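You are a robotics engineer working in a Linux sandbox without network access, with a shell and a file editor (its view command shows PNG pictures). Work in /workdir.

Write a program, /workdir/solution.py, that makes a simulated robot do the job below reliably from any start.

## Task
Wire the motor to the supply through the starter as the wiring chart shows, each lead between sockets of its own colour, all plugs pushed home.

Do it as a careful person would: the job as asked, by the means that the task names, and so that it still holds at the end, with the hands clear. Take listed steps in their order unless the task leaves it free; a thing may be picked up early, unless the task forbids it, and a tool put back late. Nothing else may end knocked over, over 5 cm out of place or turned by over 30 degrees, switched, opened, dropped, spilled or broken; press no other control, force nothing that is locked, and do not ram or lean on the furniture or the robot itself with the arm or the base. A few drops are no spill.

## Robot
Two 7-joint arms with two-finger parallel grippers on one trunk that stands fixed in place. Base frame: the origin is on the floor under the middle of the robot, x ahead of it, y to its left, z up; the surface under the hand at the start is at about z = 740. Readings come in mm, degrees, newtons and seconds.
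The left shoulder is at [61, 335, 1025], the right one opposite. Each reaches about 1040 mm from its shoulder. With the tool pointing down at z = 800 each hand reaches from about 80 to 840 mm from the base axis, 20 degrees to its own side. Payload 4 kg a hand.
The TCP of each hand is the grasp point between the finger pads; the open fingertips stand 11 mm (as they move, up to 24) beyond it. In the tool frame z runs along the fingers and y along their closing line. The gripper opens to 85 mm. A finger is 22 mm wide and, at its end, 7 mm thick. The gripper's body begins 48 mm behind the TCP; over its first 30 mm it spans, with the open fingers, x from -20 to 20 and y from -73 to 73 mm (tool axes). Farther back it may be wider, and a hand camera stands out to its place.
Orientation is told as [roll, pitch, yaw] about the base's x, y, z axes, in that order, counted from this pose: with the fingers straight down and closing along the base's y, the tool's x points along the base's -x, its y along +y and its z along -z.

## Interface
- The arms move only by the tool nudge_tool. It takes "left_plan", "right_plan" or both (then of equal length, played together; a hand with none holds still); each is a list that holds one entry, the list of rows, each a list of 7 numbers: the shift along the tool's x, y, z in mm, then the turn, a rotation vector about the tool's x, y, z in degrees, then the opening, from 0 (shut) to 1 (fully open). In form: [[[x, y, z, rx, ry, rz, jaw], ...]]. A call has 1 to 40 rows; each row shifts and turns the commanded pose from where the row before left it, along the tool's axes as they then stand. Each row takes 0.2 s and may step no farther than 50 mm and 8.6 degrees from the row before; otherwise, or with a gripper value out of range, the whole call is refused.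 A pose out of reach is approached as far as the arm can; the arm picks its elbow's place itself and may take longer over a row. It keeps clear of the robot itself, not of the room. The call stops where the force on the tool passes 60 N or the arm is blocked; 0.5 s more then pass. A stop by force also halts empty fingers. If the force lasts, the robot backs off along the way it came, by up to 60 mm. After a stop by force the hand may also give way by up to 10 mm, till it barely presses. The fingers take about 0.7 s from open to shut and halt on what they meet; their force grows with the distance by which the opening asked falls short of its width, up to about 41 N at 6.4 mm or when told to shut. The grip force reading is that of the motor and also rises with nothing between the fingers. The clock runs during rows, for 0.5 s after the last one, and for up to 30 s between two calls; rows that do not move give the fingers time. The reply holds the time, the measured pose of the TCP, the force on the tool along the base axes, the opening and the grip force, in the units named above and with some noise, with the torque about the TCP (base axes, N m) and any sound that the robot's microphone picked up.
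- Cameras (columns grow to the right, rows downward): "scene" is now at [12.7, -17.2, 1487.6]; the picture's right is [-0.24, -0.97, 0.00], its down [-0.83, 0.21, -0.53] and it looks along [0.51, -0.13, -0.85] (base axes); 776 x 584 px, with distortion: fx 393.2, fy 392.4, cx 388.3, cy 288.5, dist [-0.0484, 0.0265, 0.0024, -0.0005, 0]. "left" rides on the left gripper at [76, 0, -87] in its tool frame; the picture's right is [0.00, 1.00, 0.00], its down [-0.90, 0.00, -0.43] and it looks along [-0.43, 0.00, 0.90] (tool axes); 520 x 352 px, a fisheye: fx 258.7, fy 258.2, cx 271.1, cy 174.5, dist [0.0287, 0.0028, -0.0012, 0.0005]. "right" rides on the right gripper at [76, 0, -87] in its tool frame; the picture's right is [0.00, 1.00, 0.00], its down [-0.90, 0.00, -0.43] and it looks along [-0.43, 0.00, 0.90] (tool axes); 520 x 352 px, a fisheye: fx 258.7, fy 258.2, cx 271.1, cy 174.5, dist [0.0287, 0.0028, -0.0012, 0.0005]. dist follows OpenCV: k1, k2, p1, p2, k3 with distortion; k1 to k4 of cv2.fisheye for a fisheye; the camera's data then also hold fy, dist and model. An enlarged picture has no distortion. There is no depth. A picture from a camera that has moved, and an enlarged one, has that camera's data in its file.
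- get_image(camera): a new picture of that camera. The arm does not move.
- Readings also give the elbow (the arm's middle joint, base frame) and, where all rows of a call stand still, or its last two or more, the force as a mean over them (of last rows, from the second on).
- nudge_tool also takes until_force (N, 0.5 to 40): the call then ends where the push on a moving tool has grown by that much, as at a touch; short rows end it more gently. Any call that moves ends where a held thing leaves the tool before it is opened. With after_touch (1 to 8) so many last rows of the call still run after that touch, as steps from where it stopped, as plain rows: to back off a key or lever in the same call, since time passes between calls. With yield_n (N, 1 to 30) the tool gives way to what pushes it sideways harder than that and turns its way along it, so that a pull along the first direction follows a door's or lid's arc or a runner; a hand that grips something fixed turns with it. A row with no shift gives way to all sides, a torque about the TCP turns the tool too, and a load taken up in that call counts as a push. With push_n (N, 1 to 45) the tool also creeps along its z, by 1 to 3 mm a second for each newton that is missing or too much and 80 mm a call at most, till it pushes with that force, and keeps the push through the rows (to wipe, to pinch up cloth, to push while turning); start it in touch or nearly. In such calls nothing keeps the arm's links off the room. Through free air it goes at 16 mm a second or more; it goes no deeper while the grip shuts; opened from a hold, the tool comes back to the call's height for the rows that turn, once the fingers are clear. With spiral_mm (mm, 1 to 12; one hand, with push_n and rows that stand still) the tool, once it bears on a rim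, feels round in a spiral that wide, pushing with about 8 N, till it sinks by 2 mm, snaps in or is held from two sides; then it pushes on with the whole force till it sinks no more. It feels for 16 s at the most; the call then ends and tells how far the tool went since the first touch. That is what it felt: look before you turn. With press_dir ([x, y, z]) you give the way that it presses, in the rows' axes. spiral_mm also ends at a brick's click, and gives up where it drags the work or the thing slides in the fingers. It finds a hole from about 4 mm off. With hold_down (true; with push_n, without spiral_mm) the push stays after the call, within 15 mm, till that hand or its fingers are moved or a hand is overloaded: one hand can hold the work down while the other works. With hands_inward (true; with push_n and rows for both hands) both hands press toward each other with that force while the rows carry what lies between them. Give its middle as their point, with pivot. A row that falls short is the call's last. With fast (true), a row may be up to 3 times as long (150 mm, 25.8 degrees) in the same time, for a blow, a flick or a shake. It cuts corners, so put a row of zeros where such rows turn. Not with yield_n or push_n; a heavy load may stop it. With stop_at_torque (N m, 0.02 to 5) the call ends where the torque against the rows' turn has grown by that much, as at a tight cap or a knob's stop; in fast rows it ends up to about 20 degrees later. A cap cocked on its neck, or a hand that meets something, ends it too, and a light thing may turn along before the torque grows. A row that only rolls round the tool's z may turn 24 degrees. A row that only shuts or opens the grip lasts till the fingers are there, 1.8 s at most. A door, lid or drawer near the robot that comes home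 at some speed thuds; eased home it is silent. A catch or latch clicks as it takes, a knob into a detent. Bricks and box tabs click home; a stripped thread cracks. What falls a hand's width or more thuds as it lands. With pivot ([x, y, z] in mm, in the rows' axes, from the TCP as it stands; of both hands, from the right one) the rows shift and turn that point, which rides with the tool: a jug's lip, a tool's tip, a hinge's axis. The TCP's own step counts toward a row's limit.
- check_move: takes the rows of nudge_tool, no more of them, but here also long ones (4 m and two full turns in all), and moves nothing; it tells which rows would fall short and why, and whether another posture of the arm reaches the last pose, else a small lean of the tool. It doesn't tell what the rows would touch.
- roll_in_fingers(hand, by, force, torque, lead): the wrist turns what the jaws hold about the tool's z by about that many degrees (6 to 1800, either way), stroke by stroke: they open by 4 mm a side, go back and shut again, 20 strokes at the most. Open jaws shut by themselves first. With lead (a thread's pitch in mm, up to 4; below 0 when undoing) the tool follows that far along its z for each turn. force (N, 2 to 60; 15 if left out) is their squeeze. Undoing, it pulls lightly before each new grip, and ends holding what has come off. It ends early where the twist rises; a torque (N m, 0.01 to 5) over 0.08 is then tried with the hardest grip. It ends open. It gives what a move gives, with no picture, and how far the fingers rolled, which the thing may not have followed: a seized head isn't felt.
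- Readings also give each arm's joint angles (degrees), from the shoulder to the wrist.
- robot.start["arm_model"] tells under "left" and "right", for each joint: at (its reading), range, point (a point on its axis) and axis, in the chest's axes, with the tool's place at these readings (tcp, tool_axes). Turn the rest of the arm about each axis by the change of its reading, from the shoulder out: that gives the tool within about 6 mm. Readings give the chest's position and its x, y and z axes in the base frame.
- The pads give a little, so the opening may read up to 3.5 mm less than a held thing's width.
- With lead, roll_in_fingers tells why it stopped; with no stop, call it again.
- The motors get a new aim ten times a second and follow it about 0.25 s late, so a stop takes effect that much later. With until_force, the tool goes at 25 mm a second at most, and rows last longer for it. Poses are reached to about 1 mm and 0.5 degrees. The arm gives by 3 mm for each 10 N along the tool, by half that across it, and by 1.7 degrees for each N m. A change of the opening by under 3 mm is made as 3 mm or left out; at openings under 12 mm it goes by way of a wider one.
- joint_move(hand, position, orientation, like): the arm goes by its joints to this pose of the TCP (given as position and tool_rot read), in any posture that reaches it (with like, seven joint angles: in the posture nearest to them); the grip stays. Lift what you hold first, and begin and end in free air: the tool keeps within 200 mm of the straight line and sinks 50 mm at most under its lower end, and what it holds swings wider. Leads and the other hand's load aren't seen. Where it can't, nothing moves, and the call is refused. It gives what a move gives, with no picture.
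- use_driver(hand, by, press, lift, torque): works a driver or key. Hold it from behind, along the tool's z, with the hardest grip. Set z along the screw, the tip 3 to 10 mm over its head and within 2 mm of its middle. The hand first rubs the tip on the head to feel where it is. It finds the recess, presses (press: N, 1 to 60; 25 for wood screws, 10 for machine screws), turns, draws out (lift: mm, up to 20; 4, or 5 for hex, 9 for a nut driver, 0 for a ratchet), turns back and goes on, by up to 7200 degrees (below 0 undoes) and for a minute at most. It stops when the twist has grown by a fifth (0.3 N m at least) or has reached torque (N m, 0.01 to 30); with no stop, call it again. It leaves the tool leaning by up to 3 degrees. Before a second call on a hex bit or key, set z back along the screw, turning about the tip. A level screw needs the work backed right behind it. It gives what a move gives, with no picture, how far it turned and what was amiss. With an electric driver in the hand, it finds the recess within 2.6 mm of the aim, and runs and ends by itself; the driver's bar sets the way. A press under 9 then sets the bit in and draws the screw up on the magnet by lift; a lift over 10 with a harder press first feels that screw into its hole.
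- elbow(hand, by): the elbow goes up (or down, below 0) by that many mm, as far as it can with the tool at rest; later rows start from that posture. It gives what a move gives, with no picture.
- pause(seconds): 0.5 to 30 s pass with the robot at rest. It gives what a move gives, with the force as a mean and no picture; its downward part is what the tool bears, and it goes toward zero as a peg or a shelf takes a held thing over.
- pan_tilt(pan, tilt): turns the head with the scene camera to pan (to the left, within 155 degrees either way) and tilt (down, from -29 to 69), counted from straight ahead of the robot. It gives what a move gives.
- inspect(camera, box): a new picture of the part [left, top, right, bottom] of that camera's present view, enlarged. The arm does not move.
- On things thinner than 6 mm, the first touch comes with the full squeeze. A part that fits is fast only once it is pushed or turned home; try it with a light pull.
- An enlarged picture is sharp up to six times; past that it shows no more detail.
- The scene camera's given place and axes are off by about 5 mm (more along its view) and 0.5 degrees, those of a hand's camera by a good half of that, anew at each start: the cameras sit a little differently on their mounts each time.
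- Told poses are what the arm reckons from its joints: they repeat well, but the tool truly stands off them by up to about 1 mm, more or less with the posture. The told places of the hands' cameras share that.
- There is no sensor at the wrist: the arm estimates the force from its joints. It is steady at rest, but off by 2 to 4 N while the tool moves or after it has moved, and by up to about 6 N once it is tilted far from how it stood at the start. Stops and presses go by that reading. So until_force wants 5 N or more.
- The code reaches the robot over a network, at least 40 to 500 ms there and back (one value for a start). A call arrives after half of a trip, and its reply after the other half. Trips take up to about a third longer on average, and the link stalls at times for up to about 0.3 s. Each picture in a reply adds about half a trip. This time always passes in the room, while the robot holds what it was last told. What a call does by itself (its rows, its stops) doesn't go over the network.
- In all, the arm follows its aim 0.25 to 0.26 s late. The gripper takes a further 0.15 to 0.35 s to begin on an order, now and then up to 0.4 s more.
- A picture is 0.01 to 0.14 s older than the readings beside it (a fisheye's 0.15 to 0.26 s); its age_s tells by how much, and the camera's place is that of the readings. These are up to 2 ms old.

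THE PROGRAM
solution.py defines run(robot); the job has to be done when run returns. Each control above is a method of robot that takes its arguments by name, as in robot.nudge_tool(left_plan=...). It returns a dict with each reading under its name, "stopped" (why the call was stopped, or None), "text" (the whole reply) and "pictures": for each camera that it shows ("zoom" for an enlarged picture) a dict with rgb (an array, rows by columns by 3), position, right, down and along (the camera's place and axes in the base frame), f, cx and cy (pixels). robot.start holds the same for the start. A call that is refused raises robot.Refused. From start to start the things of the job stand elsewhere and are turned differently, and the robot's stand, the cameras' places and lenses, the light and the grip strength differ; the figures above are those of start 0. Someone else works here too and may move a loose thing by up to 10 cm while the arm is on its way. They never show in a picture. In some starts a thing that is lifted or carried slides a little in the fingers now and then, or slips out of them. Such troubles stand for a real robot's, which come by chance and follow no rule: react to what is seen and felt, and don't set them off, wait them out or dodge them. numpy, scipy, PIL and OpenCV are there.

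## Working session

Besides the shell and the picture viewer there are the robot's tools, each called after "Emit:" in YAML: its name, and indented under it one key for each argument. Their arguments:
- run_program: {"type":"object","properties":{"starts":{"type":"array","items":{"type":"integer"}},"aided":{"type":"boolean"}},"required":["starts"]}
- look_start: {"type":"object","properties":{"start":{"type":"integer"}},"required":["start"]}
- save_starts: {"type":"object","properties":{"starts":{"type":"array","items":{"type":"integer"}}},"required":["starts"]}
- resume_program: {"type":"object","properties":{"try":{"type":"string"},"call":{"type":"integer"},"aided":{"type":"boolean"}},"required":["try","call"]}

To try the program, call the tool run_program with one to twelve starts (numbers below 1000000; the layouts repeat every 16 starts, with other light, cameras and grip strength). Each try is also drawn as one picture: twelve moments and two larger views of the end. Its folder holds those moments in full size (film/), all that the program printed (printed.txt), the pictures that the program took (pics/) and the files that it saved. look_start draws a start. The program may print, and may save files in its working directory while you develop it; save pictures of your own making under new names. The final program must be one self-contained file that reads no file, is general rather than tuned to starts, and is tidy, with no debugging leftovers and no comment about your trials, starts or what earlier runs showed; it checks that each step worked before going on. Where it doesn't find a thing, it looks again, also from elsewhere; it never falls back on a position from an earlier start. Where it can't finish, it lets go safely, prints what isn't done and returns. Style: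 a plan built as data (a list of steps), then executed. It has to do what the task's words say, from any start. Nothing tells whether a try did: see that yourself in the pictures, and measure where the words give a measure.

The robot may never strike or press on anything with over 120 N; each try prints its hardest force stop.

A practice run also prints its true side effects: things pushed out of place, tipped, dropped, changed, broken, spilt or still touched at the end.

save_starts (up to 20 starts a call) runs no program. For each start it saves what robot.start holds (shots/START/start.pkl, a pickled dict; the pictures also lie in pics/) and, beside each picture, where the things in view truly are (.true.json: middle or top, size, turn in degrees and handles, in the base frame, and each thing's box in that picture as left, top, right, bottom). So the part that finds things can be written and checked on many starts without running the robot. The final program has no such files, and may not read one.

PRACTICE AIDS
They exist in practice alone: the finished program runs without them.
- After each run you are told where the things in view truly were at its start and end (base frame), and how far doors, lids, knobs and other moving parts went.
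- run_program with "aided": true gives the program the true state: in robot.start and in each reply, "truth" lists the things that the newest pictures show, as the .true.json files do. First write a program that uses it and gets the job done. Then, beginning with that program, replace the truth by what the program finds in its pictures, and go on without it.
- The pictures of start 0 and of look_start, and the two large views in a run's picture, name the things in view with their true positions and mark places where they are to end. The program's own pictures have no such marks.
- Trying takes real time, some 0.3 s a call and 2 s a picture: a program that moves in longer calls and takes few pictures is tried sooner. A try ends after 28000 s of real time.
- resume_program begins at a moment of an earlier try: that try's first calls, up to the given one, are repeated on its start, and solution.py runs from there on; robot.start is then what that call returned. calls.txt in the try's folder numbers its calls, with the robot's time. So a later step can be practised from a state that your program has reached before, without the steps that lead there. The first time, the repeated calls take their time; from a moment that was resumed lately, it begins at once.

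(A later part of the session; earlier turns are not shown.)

View /workdir/tmp/a.png

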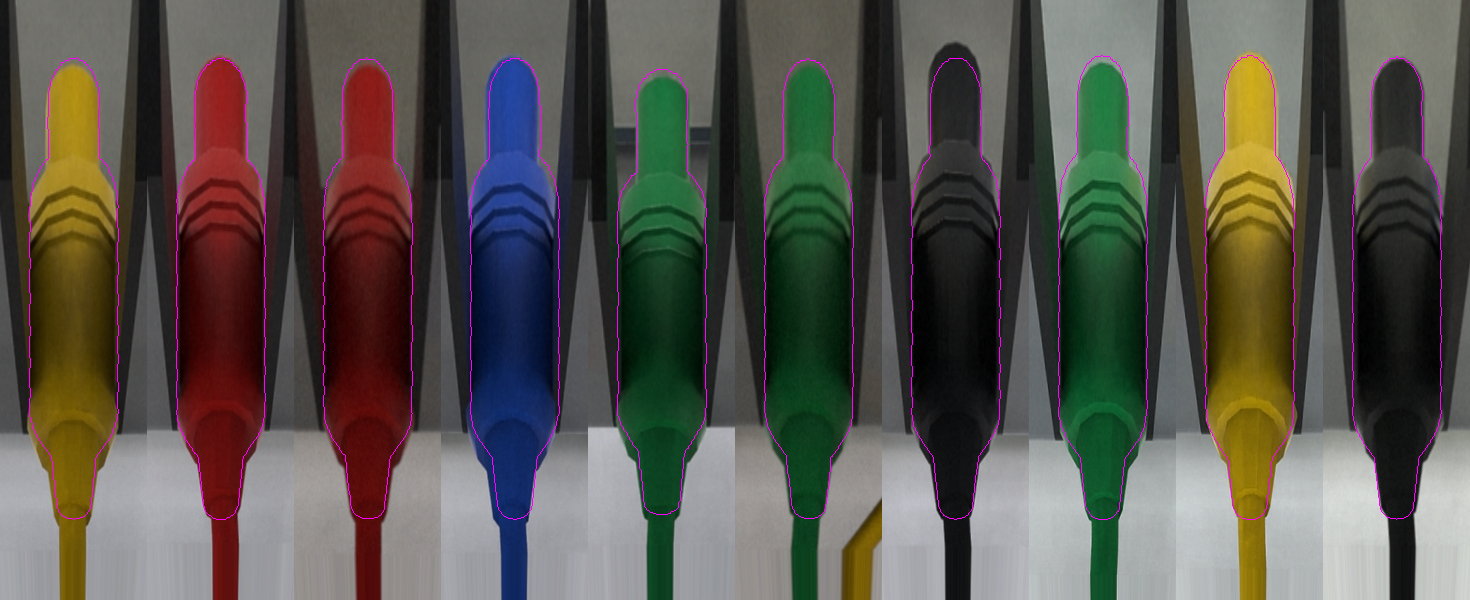

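```bash
cd /workdir && ls && wc -l src/*.py && cat src/p1.py
```

```text
__pycache__
dev
pics
runs
shots
solution.py
src
start0
tmp
  252 src/p1.py
  200 src/p2.py
  325 src/p3.py
  338 src/p4.py
   24 src/p5.py
 1139 total
"""Wires a motor to its supply through a starter with eight patch leads.

Places are in mm in the bench frame: the origin is on the table top under
socket L1, x runs into the panels, y to the left and z up.
"""
from dataclasses import dataclass

import cv2
import numpy as np
from scipy.optimize import least_squares, minimize
from scipy.spatial.transform import Rotation

# ------------------------------------------------------------------ the job

CHART = [('2', 'U'), ('4', 'V'), ('6', 'W'), ('L1', '1'), ('L3', '5'), ('N', 'A2'), ('L2', '3'), ('C', 'A1')]
SOCKETS = {  # name: (place in the row, colour)
    'L1': (0, 'yellow'), 'L2': (1, 'green'), 'L3': (2, 'red'), 'N': (3, 'blue'), 'C': (4, 'black'),
    '1': (6, 'yellow'), '3': (7, 'green'), '5': (8, 'red'), 'A2': (9, 'blue'), 'A1': (10, 'black'),
    '2': (11, 'yellow'), '4': (12, 'green'), '6': (13, 'red'),
    'U': (15, 'yellow'), 'V': (16, 'green'), 'W': (17, 'red'),
}
HUES = {'red': 0, 'yellow': 47, 'green': 140, 'blue': 222}
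COLOURS = (*HUES, 'black')
SIDES = {'left': 1, 'right': -1}

TABLE_Z = 740.0
SOCKET_PITCH, SOCKET_Z, RING_RADIUS = 36.0, 45.0, 8.2
PLUG_RADIUS, PLUG_TIP, PLUG_HOME = 7.0, 25.5, 16.5
PLUG_SHAPE = (  # shroud, body and strain relief as rims: (along the axis from the middle, radius)
    ((9.5, 3.8), (24.8, 3.8), (25.5, 3.2)),
    ((-25.5, 4.6), (-22, 6.6), (8, 6.6), (9.5, 5.6)),
    ((-35.5, 2.6), (-25.5, 3.7)))
X, Y, Z = np.eye(3)


class Trouble(Exception):
    """A step that could not be done."""


def unit(v):
    return v / np.linalg.norm(v, axis=-1, keepdims=True)


def heading(yaw):
    """The level unit vector(s) at this yaw in degrees."""
    a = np.radians(yaw)
    return np.stack([np.cos(a), np.sin(a), np.zeros_like(a)], -1)


def turn(axis, degrees):
    return Rotation.from_rotvec(np.multiply(axis, degrees), degrees=True).as_matrix()


def wrap(degrees):
    return (degrees + 180) % 360 - 180


def grid(*ranges):
    """All points of a grid, as an array [..., len(ranges)]."""
    return np.stack(np.meshgrid(*ranges, indexing='ij'), -1).astype(float)


def nominal(name):
    """Where a socket's mouth belongs in the row."""
    return np.array([0, -SOCKET_PITCH * SOCKETS[name][0], SOCKET_Z])


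def seat(name):
    """Where the middle of a plug is that is pushed home in a socket."""
    return nominal(name) + (PLUG_HOME - PLUG_TIP) * X


@dataclass
class Frame:
    """An origin and three axes (the columns), told in an outer frame."""
    origin: np.ndarray
    axes: np.ndarray

    def inward(self, points):
        return (np.asarray(points, float) - self.origin) @ self.axes

    def outward(self, points):
        return np.asarray(points, float) @ self.axes.T + self.origin


BASE = Frame(np.zeros(3), np.eye(3))


# ------------------------------------------------------------------ cameras

class View:
    """A picture and its camera, told in a given frame.

    fix corrects the camera's mount: a shift (mm) and a turn (degrees) in its own axes.
    """

    def __init__(self, picture, frame=BASE, fix=np.zeros(6)):
        self.rgb = picture['rgb']
        u, _, v = np.linalg.svd(np.array([picture[k] for k in ('right', 'down', 'along')], float))
        told = u @ v @ frame.axes
        self.position = frame.inward(picture['position']) + fix[:3] @ told
        self.axes = turn(fix[3:], 1).T @ told
        self.focal = np.array([picture['f'], picture.get('fy', picture['f'])])
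        self.middle = np.array([picture['cx'], picture['cy']])
        self.model = picture.get('model')
        self.dist = picture.get('dist')

    def project(self, points):
        seen = (np.asarray(points, float) - self.position) @ self.axes.T
        n = seen[..., :2] / np.maximum(seen[..., 2:], 1e-3)
        r2 = (n ** 2).sum(-1, keepdims=True)
        if self.model == 'fisheye':
            r = np.sqrt(r2) + 1e-12
            angle = np.arctan(r)
            n = n * angle * np.polyval([*self.dist[::-1], 1], angle ** 2) / r
        elif self.dist is not None:
            k1, k2, p1, p2, k3 = self.dist
            x, y = n[..., :1], n[..., 1:]
            n = n * (1 + r2 * (k1 + r2 * (k2 + r2 * k3))) + np.concatenate(
                [2 * p1 * x * y + p2 * (r2 + 2 * x * x), p1 * (r2 + 2 * y * y) + 2 * p2 * x * y], -1)
        return n * self.focal + self.middle

    def shows(self, points, margin=1):
        pixels = self.project(points)
        return ((pixels >= margin) & (pixels < np.array(self.rgb.shape[1::-1]) - margin)).all(-1)

    def sample(self, image, points):
        """What an image of this view holds at a 2-D array of points."""
        pixels = self.project(points).astype(np.float32)
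        return cv2.remap(image, pixels, None, cv2.INTER_LINEAR, borderMode=cv2.BORDER_REPLICATE)

    def box(self, points):
        """The part of the picture that holds the points."""
        pixels = self.project(points).reshape(-1, 2)
        pixels = np.clip(pixels, 0, np.array(self.rgb.shape[1::-1]) - 1)
        return [int(v) for v in (*pixels.min(0), *pixels.max(0))]

    def onto(self, point, normal, level):
        """Slides a point along its line of sight to the plane point . normal = level."""
        ray = point - self.position
        return point + ray * np.expand_dims((level - point @ normal) / (ray @ normal), -1)


def white_of(rgb):
    """The colour of the pale ground that fills much of a picture."""
    pixels = rgb.reshape(-1, 3).astype(np.float32)
    light = pixels.min(1)
    low, high = np.percentile(light, [70, 92])
    return np.maximum(np.median(pixels[(light >= low) & (light <= high)], axis=0), 1)


def evened(rgb, size):
    """A picture with its white ground at 1, and shadows wider than size pixels taken out."""
    rgb = (rgb / white_of(rgb)).astype(np.float32)
    ground = cv2.morphologyEx(cv2.blur(rgb.min(-1), (3, 3)), cv2.MORPH_CLOSE, np.ones((size, size)))
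    return rgb / cv2.blur(ground, (5, 5)).clip(0.35, 1.2)[..., None]


def tints(rgb):
    """For each lead colour, how much each pixel of a white-balanced picture is of it (0 to 1)."""
    hsv = cv2.cvtColor(rgb.astype(np.float32), cv2.COLOR_RGB2HSV)
    hue, light = hsv[..., 0], hsv[..., 2]
    chroma = hsv[..., 1] * light / (light + 0.05)
    vivid = np.clip((chroma - 0.2) / 0.35, 0, 1)
    maps = {c: vivid * np.clip((34 - abs(wrap(hue - h))) / 12, 0, 1) for c, h in HUES.items()}
    maps['black'] = np.clip((0.6 - light) / 0.25, 0, 1) * np.clip((0.45 - chroma) / 0.2, 0, 1)
    return maps


# ------------------------------------------------------------------ sockets

def find_row(view):
    """The bench frame, from the row of coloured rings in a picture; None if it is not seen."""
    maps = tints(view.rgb / white_of(view.rgb))
    image = np.dstack([maps[c] for c in HUES])
    half, span = int(SOCKET_PITCH / 4), int(-nominal('W')[1] / 2)
    level = grid(np.arange(350, 950, 2), np.arange(700, -900, -2), [TABLE_Z + SOCKET_Z])[:, :, 0]
    width = level.shape[1] - span - 2 * half
    rings = [(place * 2 * half + half, COLOURS.index(colour))
             for place, colour in SOCKETS.values() if colour in HUES]
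    best, bench = 0.06 * len(rings), None
    for yaw in np.arange(-20, 20.1, 0.75):
        points = level @ turn(Z, yaw).T
        top = cv2.GaussianBlur(view.sample(image, points), (0, 0), 2)
        score = 0
        for at, c in rings:
            here, before, after = (top[:, k:k + width, c] for k in (at, at - half, at + half))
            score = score + 0.3 * np.tanh((here - np.maximum(before, after)) / 0.3)
        if score.max() > best:
            i, j = np.unravel_index(score.argmax(), score.shape)
            best, bench = score.max(), Frame(points[i, j + half] - SOCKET_Z * Z, turn(Z, yaw))
    return bench


def find_ring(view, near, colour, reach):
    """The middle of the socket's ring that is seen within reach of a point of the panel, or None."""
    step, rim = 0.25, RING_RADIUS + 2.5
    span = np.arange(-reach - rim, reach + rim + step / 2, step)
    points = near + grid([0], span, span)[0]
    patch = view.sample(view.rgb, points).astype(np.float32)
    patch /= white_of(patch)
    ink = np.clip((0.8 - patch.min(-1)) / 0.4, 0, 1)
    offsets = np.arange(-rim, rim + step / 2, step)
    radius = np.linalg.norm(grid(offsets, offsets), axis=-1).astype(np.float32)
    edge = (RING_RADIUS - radius) * np.exp(-(radius - RING_RADIUS) ** 2 / 1.6)
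    edge = np.where(edge > 0, edge / edge[edge > 0].sum(), -edge / edge[edge < 0].sum())
    band = (abs(radius - 6.8) < 0.8).astype(np.float32)
    score = cv2.matchTemplate(ink, edge, cv2.TM_CCORR)
    coloured = cv2.matchTemplate(tints(patch)[colour], band / band.sum(), cv2.TM_CCORR) > 0.3
    i, j = np.unravel_index((score * coloured).argmax(), score.shape)
    if score[i, j] < 0.28 or min(i, j) == 0 or max(i, j) == len(score) - 1:
        return None
    peak = score[i - 1:i + 2, j - 1:j + 2]
    peak = peak - peak.min() + 1e-9
    shift = (peak[..., None] * grid([-1, 0, 1], [-1, 0, 1])).sum((0, 1)) / peak.sum()
    middle = points[i + len(offsets) // 2, j + len(offsets) // 2] + np.array([0, *shift]) * step
    return middle if view.shows(middle, 15) else None


def sight_rings(picture, bench, fix, within):
    """The sockets near enough that a picture shows: (picture, their places, their pixels)."""
    view = View(picture, bench, fix)
    places, pixels = [], []
    for name, (_, colour) in SOCKETS.items():
        place = nominal(name)
        if np.linalg.norm(place - view.position) < within and view.shows(place):
            ring = find_ring(view, place, colour, 22)
            if ring is not None:
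                places.append(place)
                pixels.append(view.project(ring))
    return picture, np.reshape(places, (-1, 3)), np.reshape(pixels, (-1, 2))


def adjust(bench, sightings):
    """The bench frame and the cameras' fixes that best explain {camera: [sighting, ...]}."""
    spreads = {camera: [5, 5, 12, 0.5, 0.5, 0.5] if camera == 'scene' else [3, 3, 4, 0.3, 0.3, 0.3]
               for camera in sightings}

    def unpack(x):
        return (Frame(bench.outward(x[:3]), bench.axes @ turn(Z, x[3])),
                dict(zip(sightings, x[4:].reshape(-1, 6))))

    def misfit(x):
        frame, fixes = unpack(x)
        terms = [[(frame.origin[2] - TABLE_Z) / 3]]
        for camera, seen in sightings.items():
            terms.append(fixes[camera] / spreads[camera])
            terms += [(View(picture, frame, fixes[camera]).project(places) - pixels).ravel() / 0.6
                      for picture, places, pixels in seen]
        return np.concatenate(terms)

    return unpack(least_squares(misfit, np.zeros(4 + 6 * len(sightings)), loss='soft_l1').x)
```

```bash
cd /workdir && cat src/p2.py
```

```text
# ------------------------------------------------------------------ plugs

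@dataclass
class Plug:
    """A plug that lies on the table."""
    colour: str
    middle: np.ndarray
    yaw: float
    likeness: float

    def at(self, along):
        return self.middle + along * heading(self.yaw)


def plug_probes():
    """Points that tell a plug: (along, across, weight), with weights above 0 inside it."""
    probes = []
    for stations, offsets, weight in (
            ((6, 0, -6, -12, -18, -23), (-4.8, 0, 4.8), 0.5), ((15, 19, 23), (-2, 2), 0.3),
            ((-31, -38, -44), (0,), 0.2), ((3, -4, -11, -18), (-9.5, 9.5), -0.3),
            ((19, 23), (-6.5, 6.5), -0.15), ((-36, -42), (-4.8, 4.8), -0.15), ((33, 37), (-1.5, 1.5), -0.25)):
        share = weight / len(stations) / len(offsets)
        probes += [(along, across, share) for along in stations for across in offsets]
    return np.array(probes).T


PROBES = plug_probes()


def likeness(view, tint, poses):
    """How much a tint looks like a lying plug (1 at best) at each of the poses (x, y, yaw)."""
    along, across, weights = PROBES
    scores = []
    for part in np.array_split(poses, len(poses) // 8000 + 1):
        middles, axes = np.c_[part[:, :2], np.full(len(part), PLUG_RADIUS)], heading(part[:, 2])
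        sides = unit(np.cross(axes, middles - view.position))
        points = middles[:, None] + along[:, None] * axes[:, None] + across[:, None] * sides[:, None]
        scores.append(view.sample(tint, points) @ weights)
    return np.concatenate(scores)


def match_plug(view, tint, colour, poses):
    """The best plug at or near the given poses, either way round."""
    best, matches = poses[likeness(view, tint, poses).argmax()], []
    for pose in (best, best + [*(-16 * heading(best[2])[:2]), 180]):
        for step in (1.2, 0.4):
            poses = pose + step * grid(range(-3, 4), range(-3, 4), range(-6, 7, 2)).reshape(-1, 3)
            scores = likeness(view, tint, poses)
            pose = np.average(poses, axis=0, weights=np.exp((scores - scores.max()) * 200))
        matches.append(Plug(colour, np.array([*pose[:2], PLUG_RADIUS]), wrap(pose[2]), float(scores.max())))
    return max(matches, key=lambda plug: plug.likeness)


def outline(view, points, shape):
    """A mask of the convex solid with these corners."""
    mask = np.zeros(shape[:2], np.uint8)
    hull = cv2.convexHull(np.round(view.project(points).reshape(-1, 2) * 16).astype(np.int32))
    return cv2.fillConvexPoly(mask, hull, 1, shift=4) > 0


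def plug_pieces(middle, axis, margin=0.0):
    """The rims of each piece of a plug."""
    side = unit(np.cross(axis, Z + 0.01 * Y))
    circle = heading(np.arange(0, 360, 15))[:, :2] @ [side, np.cross(axis, side)]
    return [np.concatenate([middle + along * axis + (radius + margin) * circle for along, radius in rims])
            for rims in PLUG_SHAPE]


BOXES = ((-1, 135, -640, 28, 100), (60, 400, -720, -480, 190))  # (x, x, y, y, top): the boxes, the motor
MAP_X, MAP_Y = np.arange(260, -400, -1.0), np.arange(360, -1000, -1.0)


class Survey:
    """A map of the table at a millimetre a pixel, with the loose plugs on it."""

    def __init__(self, views):
        points = grid(MAP_X, MAP_Y, [0])[:, :, 0]
        total, weights = 1e-3, 1e-3
        for view in views:
            weight = cv2.distanceTransform(np.uint8(view.shows(points, 2)), cv2.DIST_L1, 3).clip(0, 500) ** 2
            patch = view.sample(view.rgb, points).astype(np.float32)
            front = (weight > 0) & (points[..., 0] > -260) & (points[..., 0] < -40) & (abs(points[..., 1] + 320) < 560)
            total, weights = total + weight[..., None] * patch / white_of(patch[front]), weights + weight
        self.rgb = total / weights[..., None]
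        x, y, height = views[0].position
        self.view = View({'rgb': self.rgb, 'position': (x, y, height), 'right': -Y, 'down': -X, 'along': -Z,
                          'f': height, 'cx': MAP_Y[0] - y, 'cy': MAP_X[0] - x})
        self.points, self.seen = points, weights > 0.5
        self.near, self.right, self.left = self.edges()
        self.table = (points[..., 0] > self.near) & (points[..., 1] > self.right) & (points[..., 1] < self.left)
        self.hidden = np.zeros_like(self.table)
        for x0, x1, y0, y1, top in BOXES:
            self.hidden |= outline(self.view, grid([x0, x1], [y0, y1], [0, top]), self.rgb.shape)
        self.hidden |= (points[..., 0] > 100) & (points[..., 1] < 60) & (points[..., 1] > -720)
        self.tints = tints(evened(self.rgb, 31))
        self.filled = {name for name in SOCKETS if self.has_plug(name)}
        for tint in self.tints.values():
            tint[self.hidden | (points[..., 1] > self.left)] = 0
        self.tints['black'][~self.table] = 0
        self.plugs = [plug for colour in COLOURS for plug in self.find_plugs(colour)]
        self.taken = sum(self.tints.values()) > 0.5
        self.busy = np.float32(self.taken | self.hidden | ~self.table)
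        for plug in self.plugs:
            self.busy[outline(self.view, plug_pieces(plug.middle, heading(plug.yaw), 6)[1], self.busy.shape)] = 2

    def edges(self):
        """Where the table ends: the x of its near edge, the y of its right and left edges."""
        def drop(profile, places):
            return float(places[4:][np.argmax(np.append(abs(profile[:-7] - profile[7:]) > 0.06, True))])
        light = self.rgb.min(-1) * self.seen
        across = np.percentile(light[MAP_X < -200][:, abs(MAP_Y + 320) < 450], 70, axis=1)
        along = np.percentile(light[abs(MAP_X + 70) < 220], 88, axis=0)
        return (drop(across, MAP_X[MAP_X < -200]), drop(along[MAP_Y < -760], MAP_Y[MAP_Y < -760]),
                drop(along[MAP_Y > 100][::-1], MAP_Y[MAP_Y > 100][::-1]))

    def has_plug(self, name):
        """Whether a plug of the right colour stands out of a socket."""
        side = unit(np.cross(X, seat(name) - self.view.position))
        body = seat(name) + grid(range(-24, -9, 2), [-3, 0, 3]) @ [X, side]
        share = self.view.sample(self.tints[SOCKETS[name][1]], body).mean()
        self.shares = {**getattr(self, 'shares', {}), name: round(float(share), 2)} #dev
        return share > 0.75

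    def find_plugs(self, colour):
        tint = self.tints[colour].copy()
        for name in self.filled:
            for piece in plug_pieces(seat(name), X, 3):
                tint[outline(self.view, piece, tint.shape)] = 0
        thick = (cv2.blur(tint, (11, 11)) > 0.62) & self.table
        places = self.view.onto(self.points[::2, ::2][thick[::2, ::2]], Z, PLUG_RADIUS)[:, :2]
        yaws = np.arange(0, 360, 7.5)
        poses = np.c_[np.repeat(places, len(yaws), 0), np.tile(yaws, len(places))]
        if not len(poses):
            return []
        scores, plugs = likeness(self.view, tint, poses), []
        while scores.max() > 0.5:
            plug = match_plug(self.view, tint, colour, poses[[scores.argmax()]])
            scores[scores.argmax()] = 0
            if plug.likeness > 0.7 and all(np.linalg.norm(plug.at(-8) - p.at(-8)) > 11 for p in plugs):
                plugs.append(plug)
            offset = (poses[:, :2] - 8 * heading(poses[:, 2])[:, :2] - plug.at(-8)[:2]) @ turn(Z, plug.yaw)[:2, :2]
            scores[(abs(offset) < (30, 9)).all(1)] = 0
        return plugs

    def others(self, plug):
        """A map of all that lies on the table but this plug."""
        taken = np.float32(self.taken)
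        for piece in plug_pieces(plug.middle, heading(plug.yaw), 2):
            taken[outline(self.view, piece, taken.shape)] = 0
        return taken

    def joined(self, plug, name):
        """Whether a cable of a plug's colour is seen to run from it to a socket."""
        own = np.uint8(self.tints[plug.colour] > 0.35)
        crossings = self.taken & cv2.dilate(own, np.ones((21, 21)))
        labels = cv2.connectedComponents(cv2.dilate(own | crossings, np.ones((5, 5))))[1]
        here, there = self.view.sample(np.float32(labels), [[plug.middle, seat(name) - 40 * X]])[0]
        return here == there

    def crowding(self, middle, yaw, length, width):
        """The share of an oblong, of this half length and half width, that is not bare table."""
        oblong = grid(np.arange(-length, length, 2), np.arange(-width, width, 2), [0])[:, :, 0]
        return float(self.view.sample(self.busy, middle * [1, 1, 0] + oblong @ turn(Z, yaw).T).mean())


def fit_plug(view, tint, ignore, middle, axis, pitch_spread):
    """The middle and axis of a plug near the given ones, and the share of it that is not of its colour.

    The plug may have slid along its axis or tipped, but not left it: one view cannot tell that apart.
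    """
    up = np.cross(axis, Y)
    valid = np.float32(~ignore)
    gain = valid * (1 - 2 * tint)
    spread = np.array([4, 1.5, pitch_spread, 1, 0.2])  # along, across, pitch, yaw, blur of the outline
    DUMP(view, tint, ignore, middle, axis, pitch_spread) #dev

    def placed(x):
        along, across, pitch, yaw, margin = np.clip(x, -4, 4) * spread
        return middle + along * axis + across * Y, turn(up, yaw) @ turn(Y, pitch) @ axis, margin

    def drawn(x):
        image = np.zeros(tint.shape, np.uint8)
        for piece in plug_pieces(*placed(x)):
            hull = cv2.convexHull(np.round(view.project(piece) * 16).astype(np.int32))
            cv2.fillConvexPoly(image, hull, 255, cv2.LINE_AA, shift=4)
        return np.float32(image) / 255

    def misfit(x):
        return float((drawn(x) * gain).sum()) + 25 * np.log1p(x ** 2).sum()

    x = min(grid(np.arange(-3, 2.1, 0.5), [0], range(-4, 5), [0], [0]).reshape(-1, 5), key=misfit)
    for size in (0.5, 0.2):
        x = minimize(misfit, x, method='Nelder-Mead', options={
            'initial_simplex': np.r_[[x], x + size * np.eye(5)], 'xatol': 0.01, 'fatol': 0.5, 'maxfev': 400}).x
    image = drawn(x) * valid
    NOTE('  fit', x * spread) #dev
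    DRAWN(view.rgb, image, ignore) #dev
    return *placed(x)[:2], float(1 - (image * tint).sum() / max(image.sum(), 1))
```

```bash
cd /workdir && cat src/p3.py
```

```text
# ------------------------------------------------------------------ arms

DOWN = np.diag([-1.0, 1.0, -1.0])
REST_JOINTS = [-78, 30, -92, 90, 40, 76, 145]
WRIST_LENGTH = 310.0


def tool_axes(attitude):
    """The tool's axes for (yaw, lean, roll): lean tips the fingers ahead, roll to the left."""
    yaw, lean, roll = attitude
    return turn(Z, yaw) @ turn(X, roll) @ turn(Y, -lean) @ DOWN


class Arm:
    """One arm with its gripper and camera, moved through poses (place, attitude) in the bench frame."""

    def __init__(self, robot, side):
        self.robot, self.side, self.sign = robot, side, SIDES[side]
        self.bench, self.fix = BASE, np.zeros(6)
        self.reply, self.attitude = robot.start, np.zeros(3)
        self.jaw, self.resting = 1.0, False
        self.held = None  # middle and axis of the plug between the fingers, in the tool frame
        self.aim = self.tool
        self.lens = View(robot.start['pictures'][side], self.tool)

    def reading(self, name):
        return np.array(self.reply[f'{self.side}_{name}'], float)

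    @property
    def tool(self):
        """The measured tool frame."""
        axes = Rotation.from_euler('xyz', self.reading('tool_rot'), degrees=True).as_matrix() @ DOWN
        return Frame(self.bench.inward(self.reading('position')), self.bench.axes.T @ axes)

    @property
    def force(self): #dev
        return self.reading('force') @ self.bench.axes #dev
 #dev
    @property #dev
    def holding(self):
        """Whether the fingers are shut on a plug's body."""
        return 11.5 < self.reading('width') < 15.5 and self.jaw == 0

    @property
    def tip(self):
        """Where the tip of the held plug is."""
        return self.tool.outward(self.held[0] + PLUG_TIP * self.held[1])

    @property
    def shoulder(self):
        return self.bench.inward([61, 335 * self.sign, 1025])

    def resync(self):
        """Takes the measured pose for the commanded one."""
        self.aim = self.tool

    def bearing(self, place):
        """The yaw from the shoulder to a place."""
        x, y, _ = place - self.shoulder
        return float(np.degrees(np.arctan2(y, x)))

    def strain(self, place, attitude):
        """How near a pose is to the ends of the arm's range: 0 at ease, above 10 hardly in reach."""
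        stretch = np.linalg.norm(place - WRIST_LENGTH * tool_axes(attitude)[:, 2] - self.shoulder)
        twist = self.sign * (attitude[0] - self.bearing(place))
        return max(0, abs(stretch - 495) - 185) / 4 + max(0, abs(twist - 110) - 125) / 5

    def eased(self, place, yaw, lean):
        """The pose at a place, as near to this lean and to no roll as the arm is at ease in."""
        options = [(yaw, lean + more, roll) for more in range(-15, 46, 5) for roll in range(-30, 31, 10)]
        return place, min(options, key=lambda a: abs(a[1] - lean) + 1.5 * abs(a[2]) + 12 * self.strain(place, a))

    def rows(self, poses, step, swing=6.5, gently=False):
        """Rows that lead straight through poses, and the frame and attitude that they end in."""
        at, attitude = self.aim, self.attitude
        rows = []
        for place, goal in poses:
            start, goal = at.origin, np.asarray(goal, float)
            count = max(np.linalg.norm(place - start) / step, np.linalg.norm(goal - attitude) / swing + 0.3)
            count = max(int(1.6 * count) + 1, 12) if gently else int(count) + 1
            shares = np.arange(1, count + 1) / count
            for share in (1 - np.cos(np.pi * shares)) / 2 if gently else shares:
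                point, axes = start + share * (place - start), tool_axes(attitude + share * (goal - attitude))
                spin = Rotation.from_matrix(at.axes.T @ axes).as_rotvec(degrees=True)
                spin *= min(1, 1.3 * swing / max(np.linalg.norm(spin), 1e-9))
                rows.append([*map(float, at.inward(point)), *map(float, spin), float(self.jaw)])
                at = Frame(point, at.axes @ turn(spin, 1))
            attitude = goal
        return rows, (at, attitude)

    def can_reach(self, poses):
        """Whether the arm can go through these poses from where it is."""
        try:
            reply = self.robot.check_move(**{f'{self.side}_plan': [self.rows(poses, 300, 45)[0]]})
        except self.robot.Refused as refusal:
            NOTE('  check refused', refusal) #dev
            return False
        NOTE('  check', self.side, len(self.rows(poses, 300, 45)[0]), reply['text'][:260]) #dev
        return 'every row is in reach' in reply['text']

    def play(self, rows, **options):
        """Runs rows; returns why they were stopped, or None."""
        self.resting = False
        for part in np.array_split(rows, (len(rows) + 39) // 40):
            self.reply = self.robot.nudge_tool(**{f'{self.side}_plan': [part.tolist()]}, **options)
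            if self.reply['stopped']:
                self.resync()
                return self.reply['stopped']
        return None

    def go(self, *poses, step=45, gently=False, **options):
        """Moves through poses; returns why it was stopped, or None."""
        rows, (self.aim, self.attitude) = self.rows(poses, step, gently=gently)
        stopped = self.play(rows, **options)
        LOG(self, 'go', len(rows), stopped) #dev
        return stopped

    def move(self, *poses, **options):
        """Moves through free air, and checks that it arrived with what it holds."""
        stopped = self.go(*poses, **options)
        if self.held and not self.holding:
            raise Trouble('the plug slipped out of the fingers')
        if stopped or np.linalg.norm(self.tool.origin - self.aim.origin) > 8:
            self.resync()
            raise Trouble(f'the {self.side} hand did not arrive ({stopped or "out of reach"})')

    def shifted(self, shift):
        """The commanded pose, moved aside."""
        return self.aim.origin + shift, self.attitude

    def wait(self):
        self.play([[0.0] * 6 + [float(self.jaw)]])

    def grip(self, opening):
        self.jaw, self.held = opening / 85, None
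        self.wait()
        LOG(self, 'grip') #dev

    def rest(self):
        """Takes the hand up and out of the head camera's view, with the elbow out."""
        if self.resting:
            return
        yaw, lean = 20 * self.sign, 20
        self.reply = self.robot.joint_move(hand=self.side, position=[480, 480 * self.sign, 1120],
                                           orientation=[0, -lean, yaw], like=REST_JOINTS)
        self.attitude, self.resting = np.array([yaw, lean, 0.0]), True
        self.resync()
        LOG(self, 'rest', self.reply['stopped']) #dev

    def picture(self, points=None):
        """A picture by the hand's camera, of all that it sees or enlarged round some points."""
        self.wait()
        self.resync()
        if points is None:
            return self.robot.get_image(camera=self.side)['pictures'][self.side]
        box = self.lens.box(self.tool.inward(points))
        return self.robot.inspect(camera=self.side, box=box)['pictures']['zoom']


# ------------------------------------------------------------------ grasps

FINGER_REACH, HOVER = 23.0, 90.0
GRIPPER = (  # sections along the tool: (z, half its x, half its y when shut, what a mm of opening adds to that)
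    (23, 11, 9, 0.5), (10, 11, 11, 0.5), (0, 12, 15, 0.5), (-10, 13, 23, 0.45), (-20, 14, 32, 0.4),
    (-42, 20, 60, 0.15), (-60, 20, 62, 0.15), (-75, 20, 63, 0.1), (-100, 42, 62, 0))


def grasp_pose(point, yaw, lean):
    """The pose in which the fingertips end just under a plug's body, on both sides of a point of its axis."""
    attitude = np.array([yaw, lean, 0.0])
    fingers = tool_axes(attitude)[:, 2]
    height = FINGER_REACH * np.cos(np.radians(lean)) + 11 * abs(np.sin(np.radians(lean))) - PLUG_RADIUS
    return point + fingers * height / fingers[2], attitude


def pointing(held, tip, yaw=0):
    """The pose that holds a plug level, with its tip at a place."""
    middle, axis = held
    attitude = np.array([yaw, np.degrees(np.arctan2(axis[2], -axis[0])), 0])
    return tip - tool_axes(attitude) @ (middle + PLUG_TIP * axis), attitude


@dataclass
class Grasp:
    """A way to take a plug: where along it, how far turned from it, and with what lean."""
    arm: Arm
    plug: Plug
    along: float = -11
    twist: float = 0
    lean: float = 15
    cost: float = 0

    @property
    def opening(self):
        return 25 + 0.45 * abs(self.twist)

    @property
    def pose(self):
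        point = self.plug.at(self.along)
        easiest = self.arm.bearing(point) + 110 * self.arm.sign
        return grasp_pose(point, easiest + wrap(self.plug.yaw + self.twist - easiest), self.lean)

    @property
    def held(self):
        """How the plug will sit in the fingers."""
        place, attitude = self.pose
        tool, axis = Frame(place, tool_axes(attitude)), heading(attitude[0])
        return tool.inward(self.plug.at(self.along) - self.along * axis), axis @ tool.axes

    @property
    def approach(self):
        place, attitude = self.pose
        return [(place + 180 * Z, attitude), (place + HOVER * Z, attitude)]

    @property
    def kind(self):
        return self.arm.side, self.along, self.twist, self.lean

    def room(self, filled):
        """How far the gripper stays, level, from the boxes and the plugs that are in."""
        place, attitude = self.pose
        hull = [grid([-x, 0, x], np.linspace(-1, 1, 11) * (y + more * self.opening), [z]) for z, x, y, more in GRIPPER]
        points = place + np.reshape(hull, (-1, 3)) @ tool_axes(attitude).T
        solids = [*BOXES, *[(-58, 0, nominal(name)[1] - 7, nominal(name)[1] + 7, 53) for name in filled]]
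        gaps = [np.hypot(np.maximum(abs(points[:, 0] - (x0 + x1) / 2) - (x1 - x0) / 2, 0),
                         np.maximum(abs(points[:, 1] - (y0 + y1) / 2) - (y1 - y0) / 2, 0))[points[:, 2] < top + 8]
                for x0, x1, y0, y1, top in solids]
        return np.concatenate(gaps).min()


def grasps(survey, plug, arms):
    """The ways to take a plug that keep clear of the boxes, with what speaks against each as its cost."""
    others, found = survey.others(plug), []
    for along, twist in grid([-11, -17, -4], [0, -14, 14, -28, 28]).reshape(-1, 2):
        half = 22.5 + 0.225 * abs(twist)
        footprint = grid(range(-14, 15), np.arange(-half, half), [-4])[:, :, 0] @ turn(Z, plug.yaw + twist).T
        crowd = survey.view.sample(others, plug.at(along) + footprint).sum()
        for arm in arms:
            for lean in (15, 5, 22, -5):
                grasp = Grasp(arm, plug, along, twist, lean)
                room, strain = grasp.room(survey.filled), arm.strain(*grasp.pose)
                if room > 2 and strain < 14:
                    grasp.cost = (crowd / 10 + abs(along + 11) / 4 + abs(twist) / 3 + abs(lean - 14) / 4
                                  + 2 * max(0, 8 - room) + strain)
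                    found.append(grasp)
    return found


# ------------------------------------------------------------------ routes

HANG_Z, TOUCH_Z, STAND_OFF = 450.0, 395.0, 40.0


def hanging(arm, point, height=HANG_Z):
    """The pose in which the free plug of a held lead hangs over a point of the table."""
    yaw = arm.bearing(point)
    return arm.eased(point * [1, 1, 0] + 45 * heading(yaw) + height * Z, yaw, 35)


def lifting(grasp):
    """The way up that draws a lead off the table."""
    return [hanging(grasp.arm, np.array([-140, grasp.plug.middle[1], 0]))]


def plugging(held, name):
    """The way from above to a socket, and into it."""
    return [pointing(held, nominal(name) + shift) for shift in (50 * Z - STAND_OFF * X, -STAND_OFF * X, 26 * X)]


def landing(arm, spot):
    """The way that sets the free plug of a hanging lead on a spot."""
    return [hanging(arm, spot), hanging(arm, spot, TOUCH_Z)]


def first_end(grasp, name, spot):
    """The way from a grasp to a socket that leaves the lead's free plug on a spot."""
    return [*lifting(grasp), *landing(grasp.arm, spot), *plugging(grasp.held, name)]


def second_end(grasp, name):
    """The low way from a grasp to a socket."""
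    return [grasp.approach[1], *plugging(grasp.held, name)]


def parking(grasp, spot, yaw, side):
    """The way that lays a lead down as a U, with the free plug on a spot and the held one beside it."""
    arm, held, berth = grasp.arm, grasp.held, Frame(spot, turn(Z, yaw))
    tip = berth.outward([PLUG_TIP, 45 * side, PLUG_RADIUS])
    return [*lifting(grasp), *landing(arm, berth.outward([20, 0, 0])),
            arm.eased(berth.outward([-70, 0, 265]), yaw, 25), arm.eased(berth.outward([-70, 25 * side, 130]), yaw, 15),
            pointing(held, tip + 40 * Z, yaw), pointing(held, tip + 3 * Z, yaw)]


def landing_spots(survey, arms, name, other):
    """Spots (cost, place) for a lead's free plug, from which it goes to the other socket."""
    side = np.sign(nominal(other)[1] - nominal(name)[1])
    spots = []
    for distance, angle in grid([210, 245, 280], range(95, 176, 8)).reshape(-1, 2):
        way = heading(side * angle)
        spot = nominal(name) * Y - 70 * X + distance * way
        lying = Plug('', spot - 25 * way + PLUG_RADIUS * Z, side * (angle - 20), 1)
        strain = min(g.arm.strain(*g.pose) + g.arm.strain(*plugging(g.held, other)[2])
                     for g in (Grasp(arm, lying) for arm in arms))
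        cost = (100 * survey.crowding(lying.middle, side * angle, 55, 45) + abs(distance - 255) / 15 + strain
                + max(0, survey.near + 110 - spot[0]) / 4 + max(0, spot[0] + 150) / 4)
        spots.append((cost, spot))
    return sorted(spots, key=lambda s: s[0])


def berths(survey, arm, goal=None):
    """Places (cost, spot, yaw, side) to lay a lead down: out of the sockets' way, or near the y of goal."""
    found = []
    for x, y, side in grid([-70, -20, 30], np.arange(survey.right + 50, survey.left - 50, 20), [-1, 1]).reshape(-1, 3):
        spot = np.array([x, y, 0])
        middle = spot + 20 * side * Y
        astray = max(0, 400 - abs(middle[1] - nominal('W')[1] / 2)) if goal is None else abs(y - goal) / 4
        for yaw in (0.4 * arm.bearing(spot), 0.8 * arm.bearing(spot)):
            strain = arm.strain(*grasp_pose(middle + PLUG_RADIUS * Z, yaw, 15))
            if astray < 60 and strain < 8:
                crowd = (2 * survey.crowding(middle, yaw, 50, 52)
                         + survey.crowding(middle - 125 * heading(yaw), yaw, 75, 45))
                found.append((100 * crowd + astray / 2 + strain + abs(x + 20) / 25, spot, yaw, side))
    return sorted(found, key=lambda b: b[0])
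```

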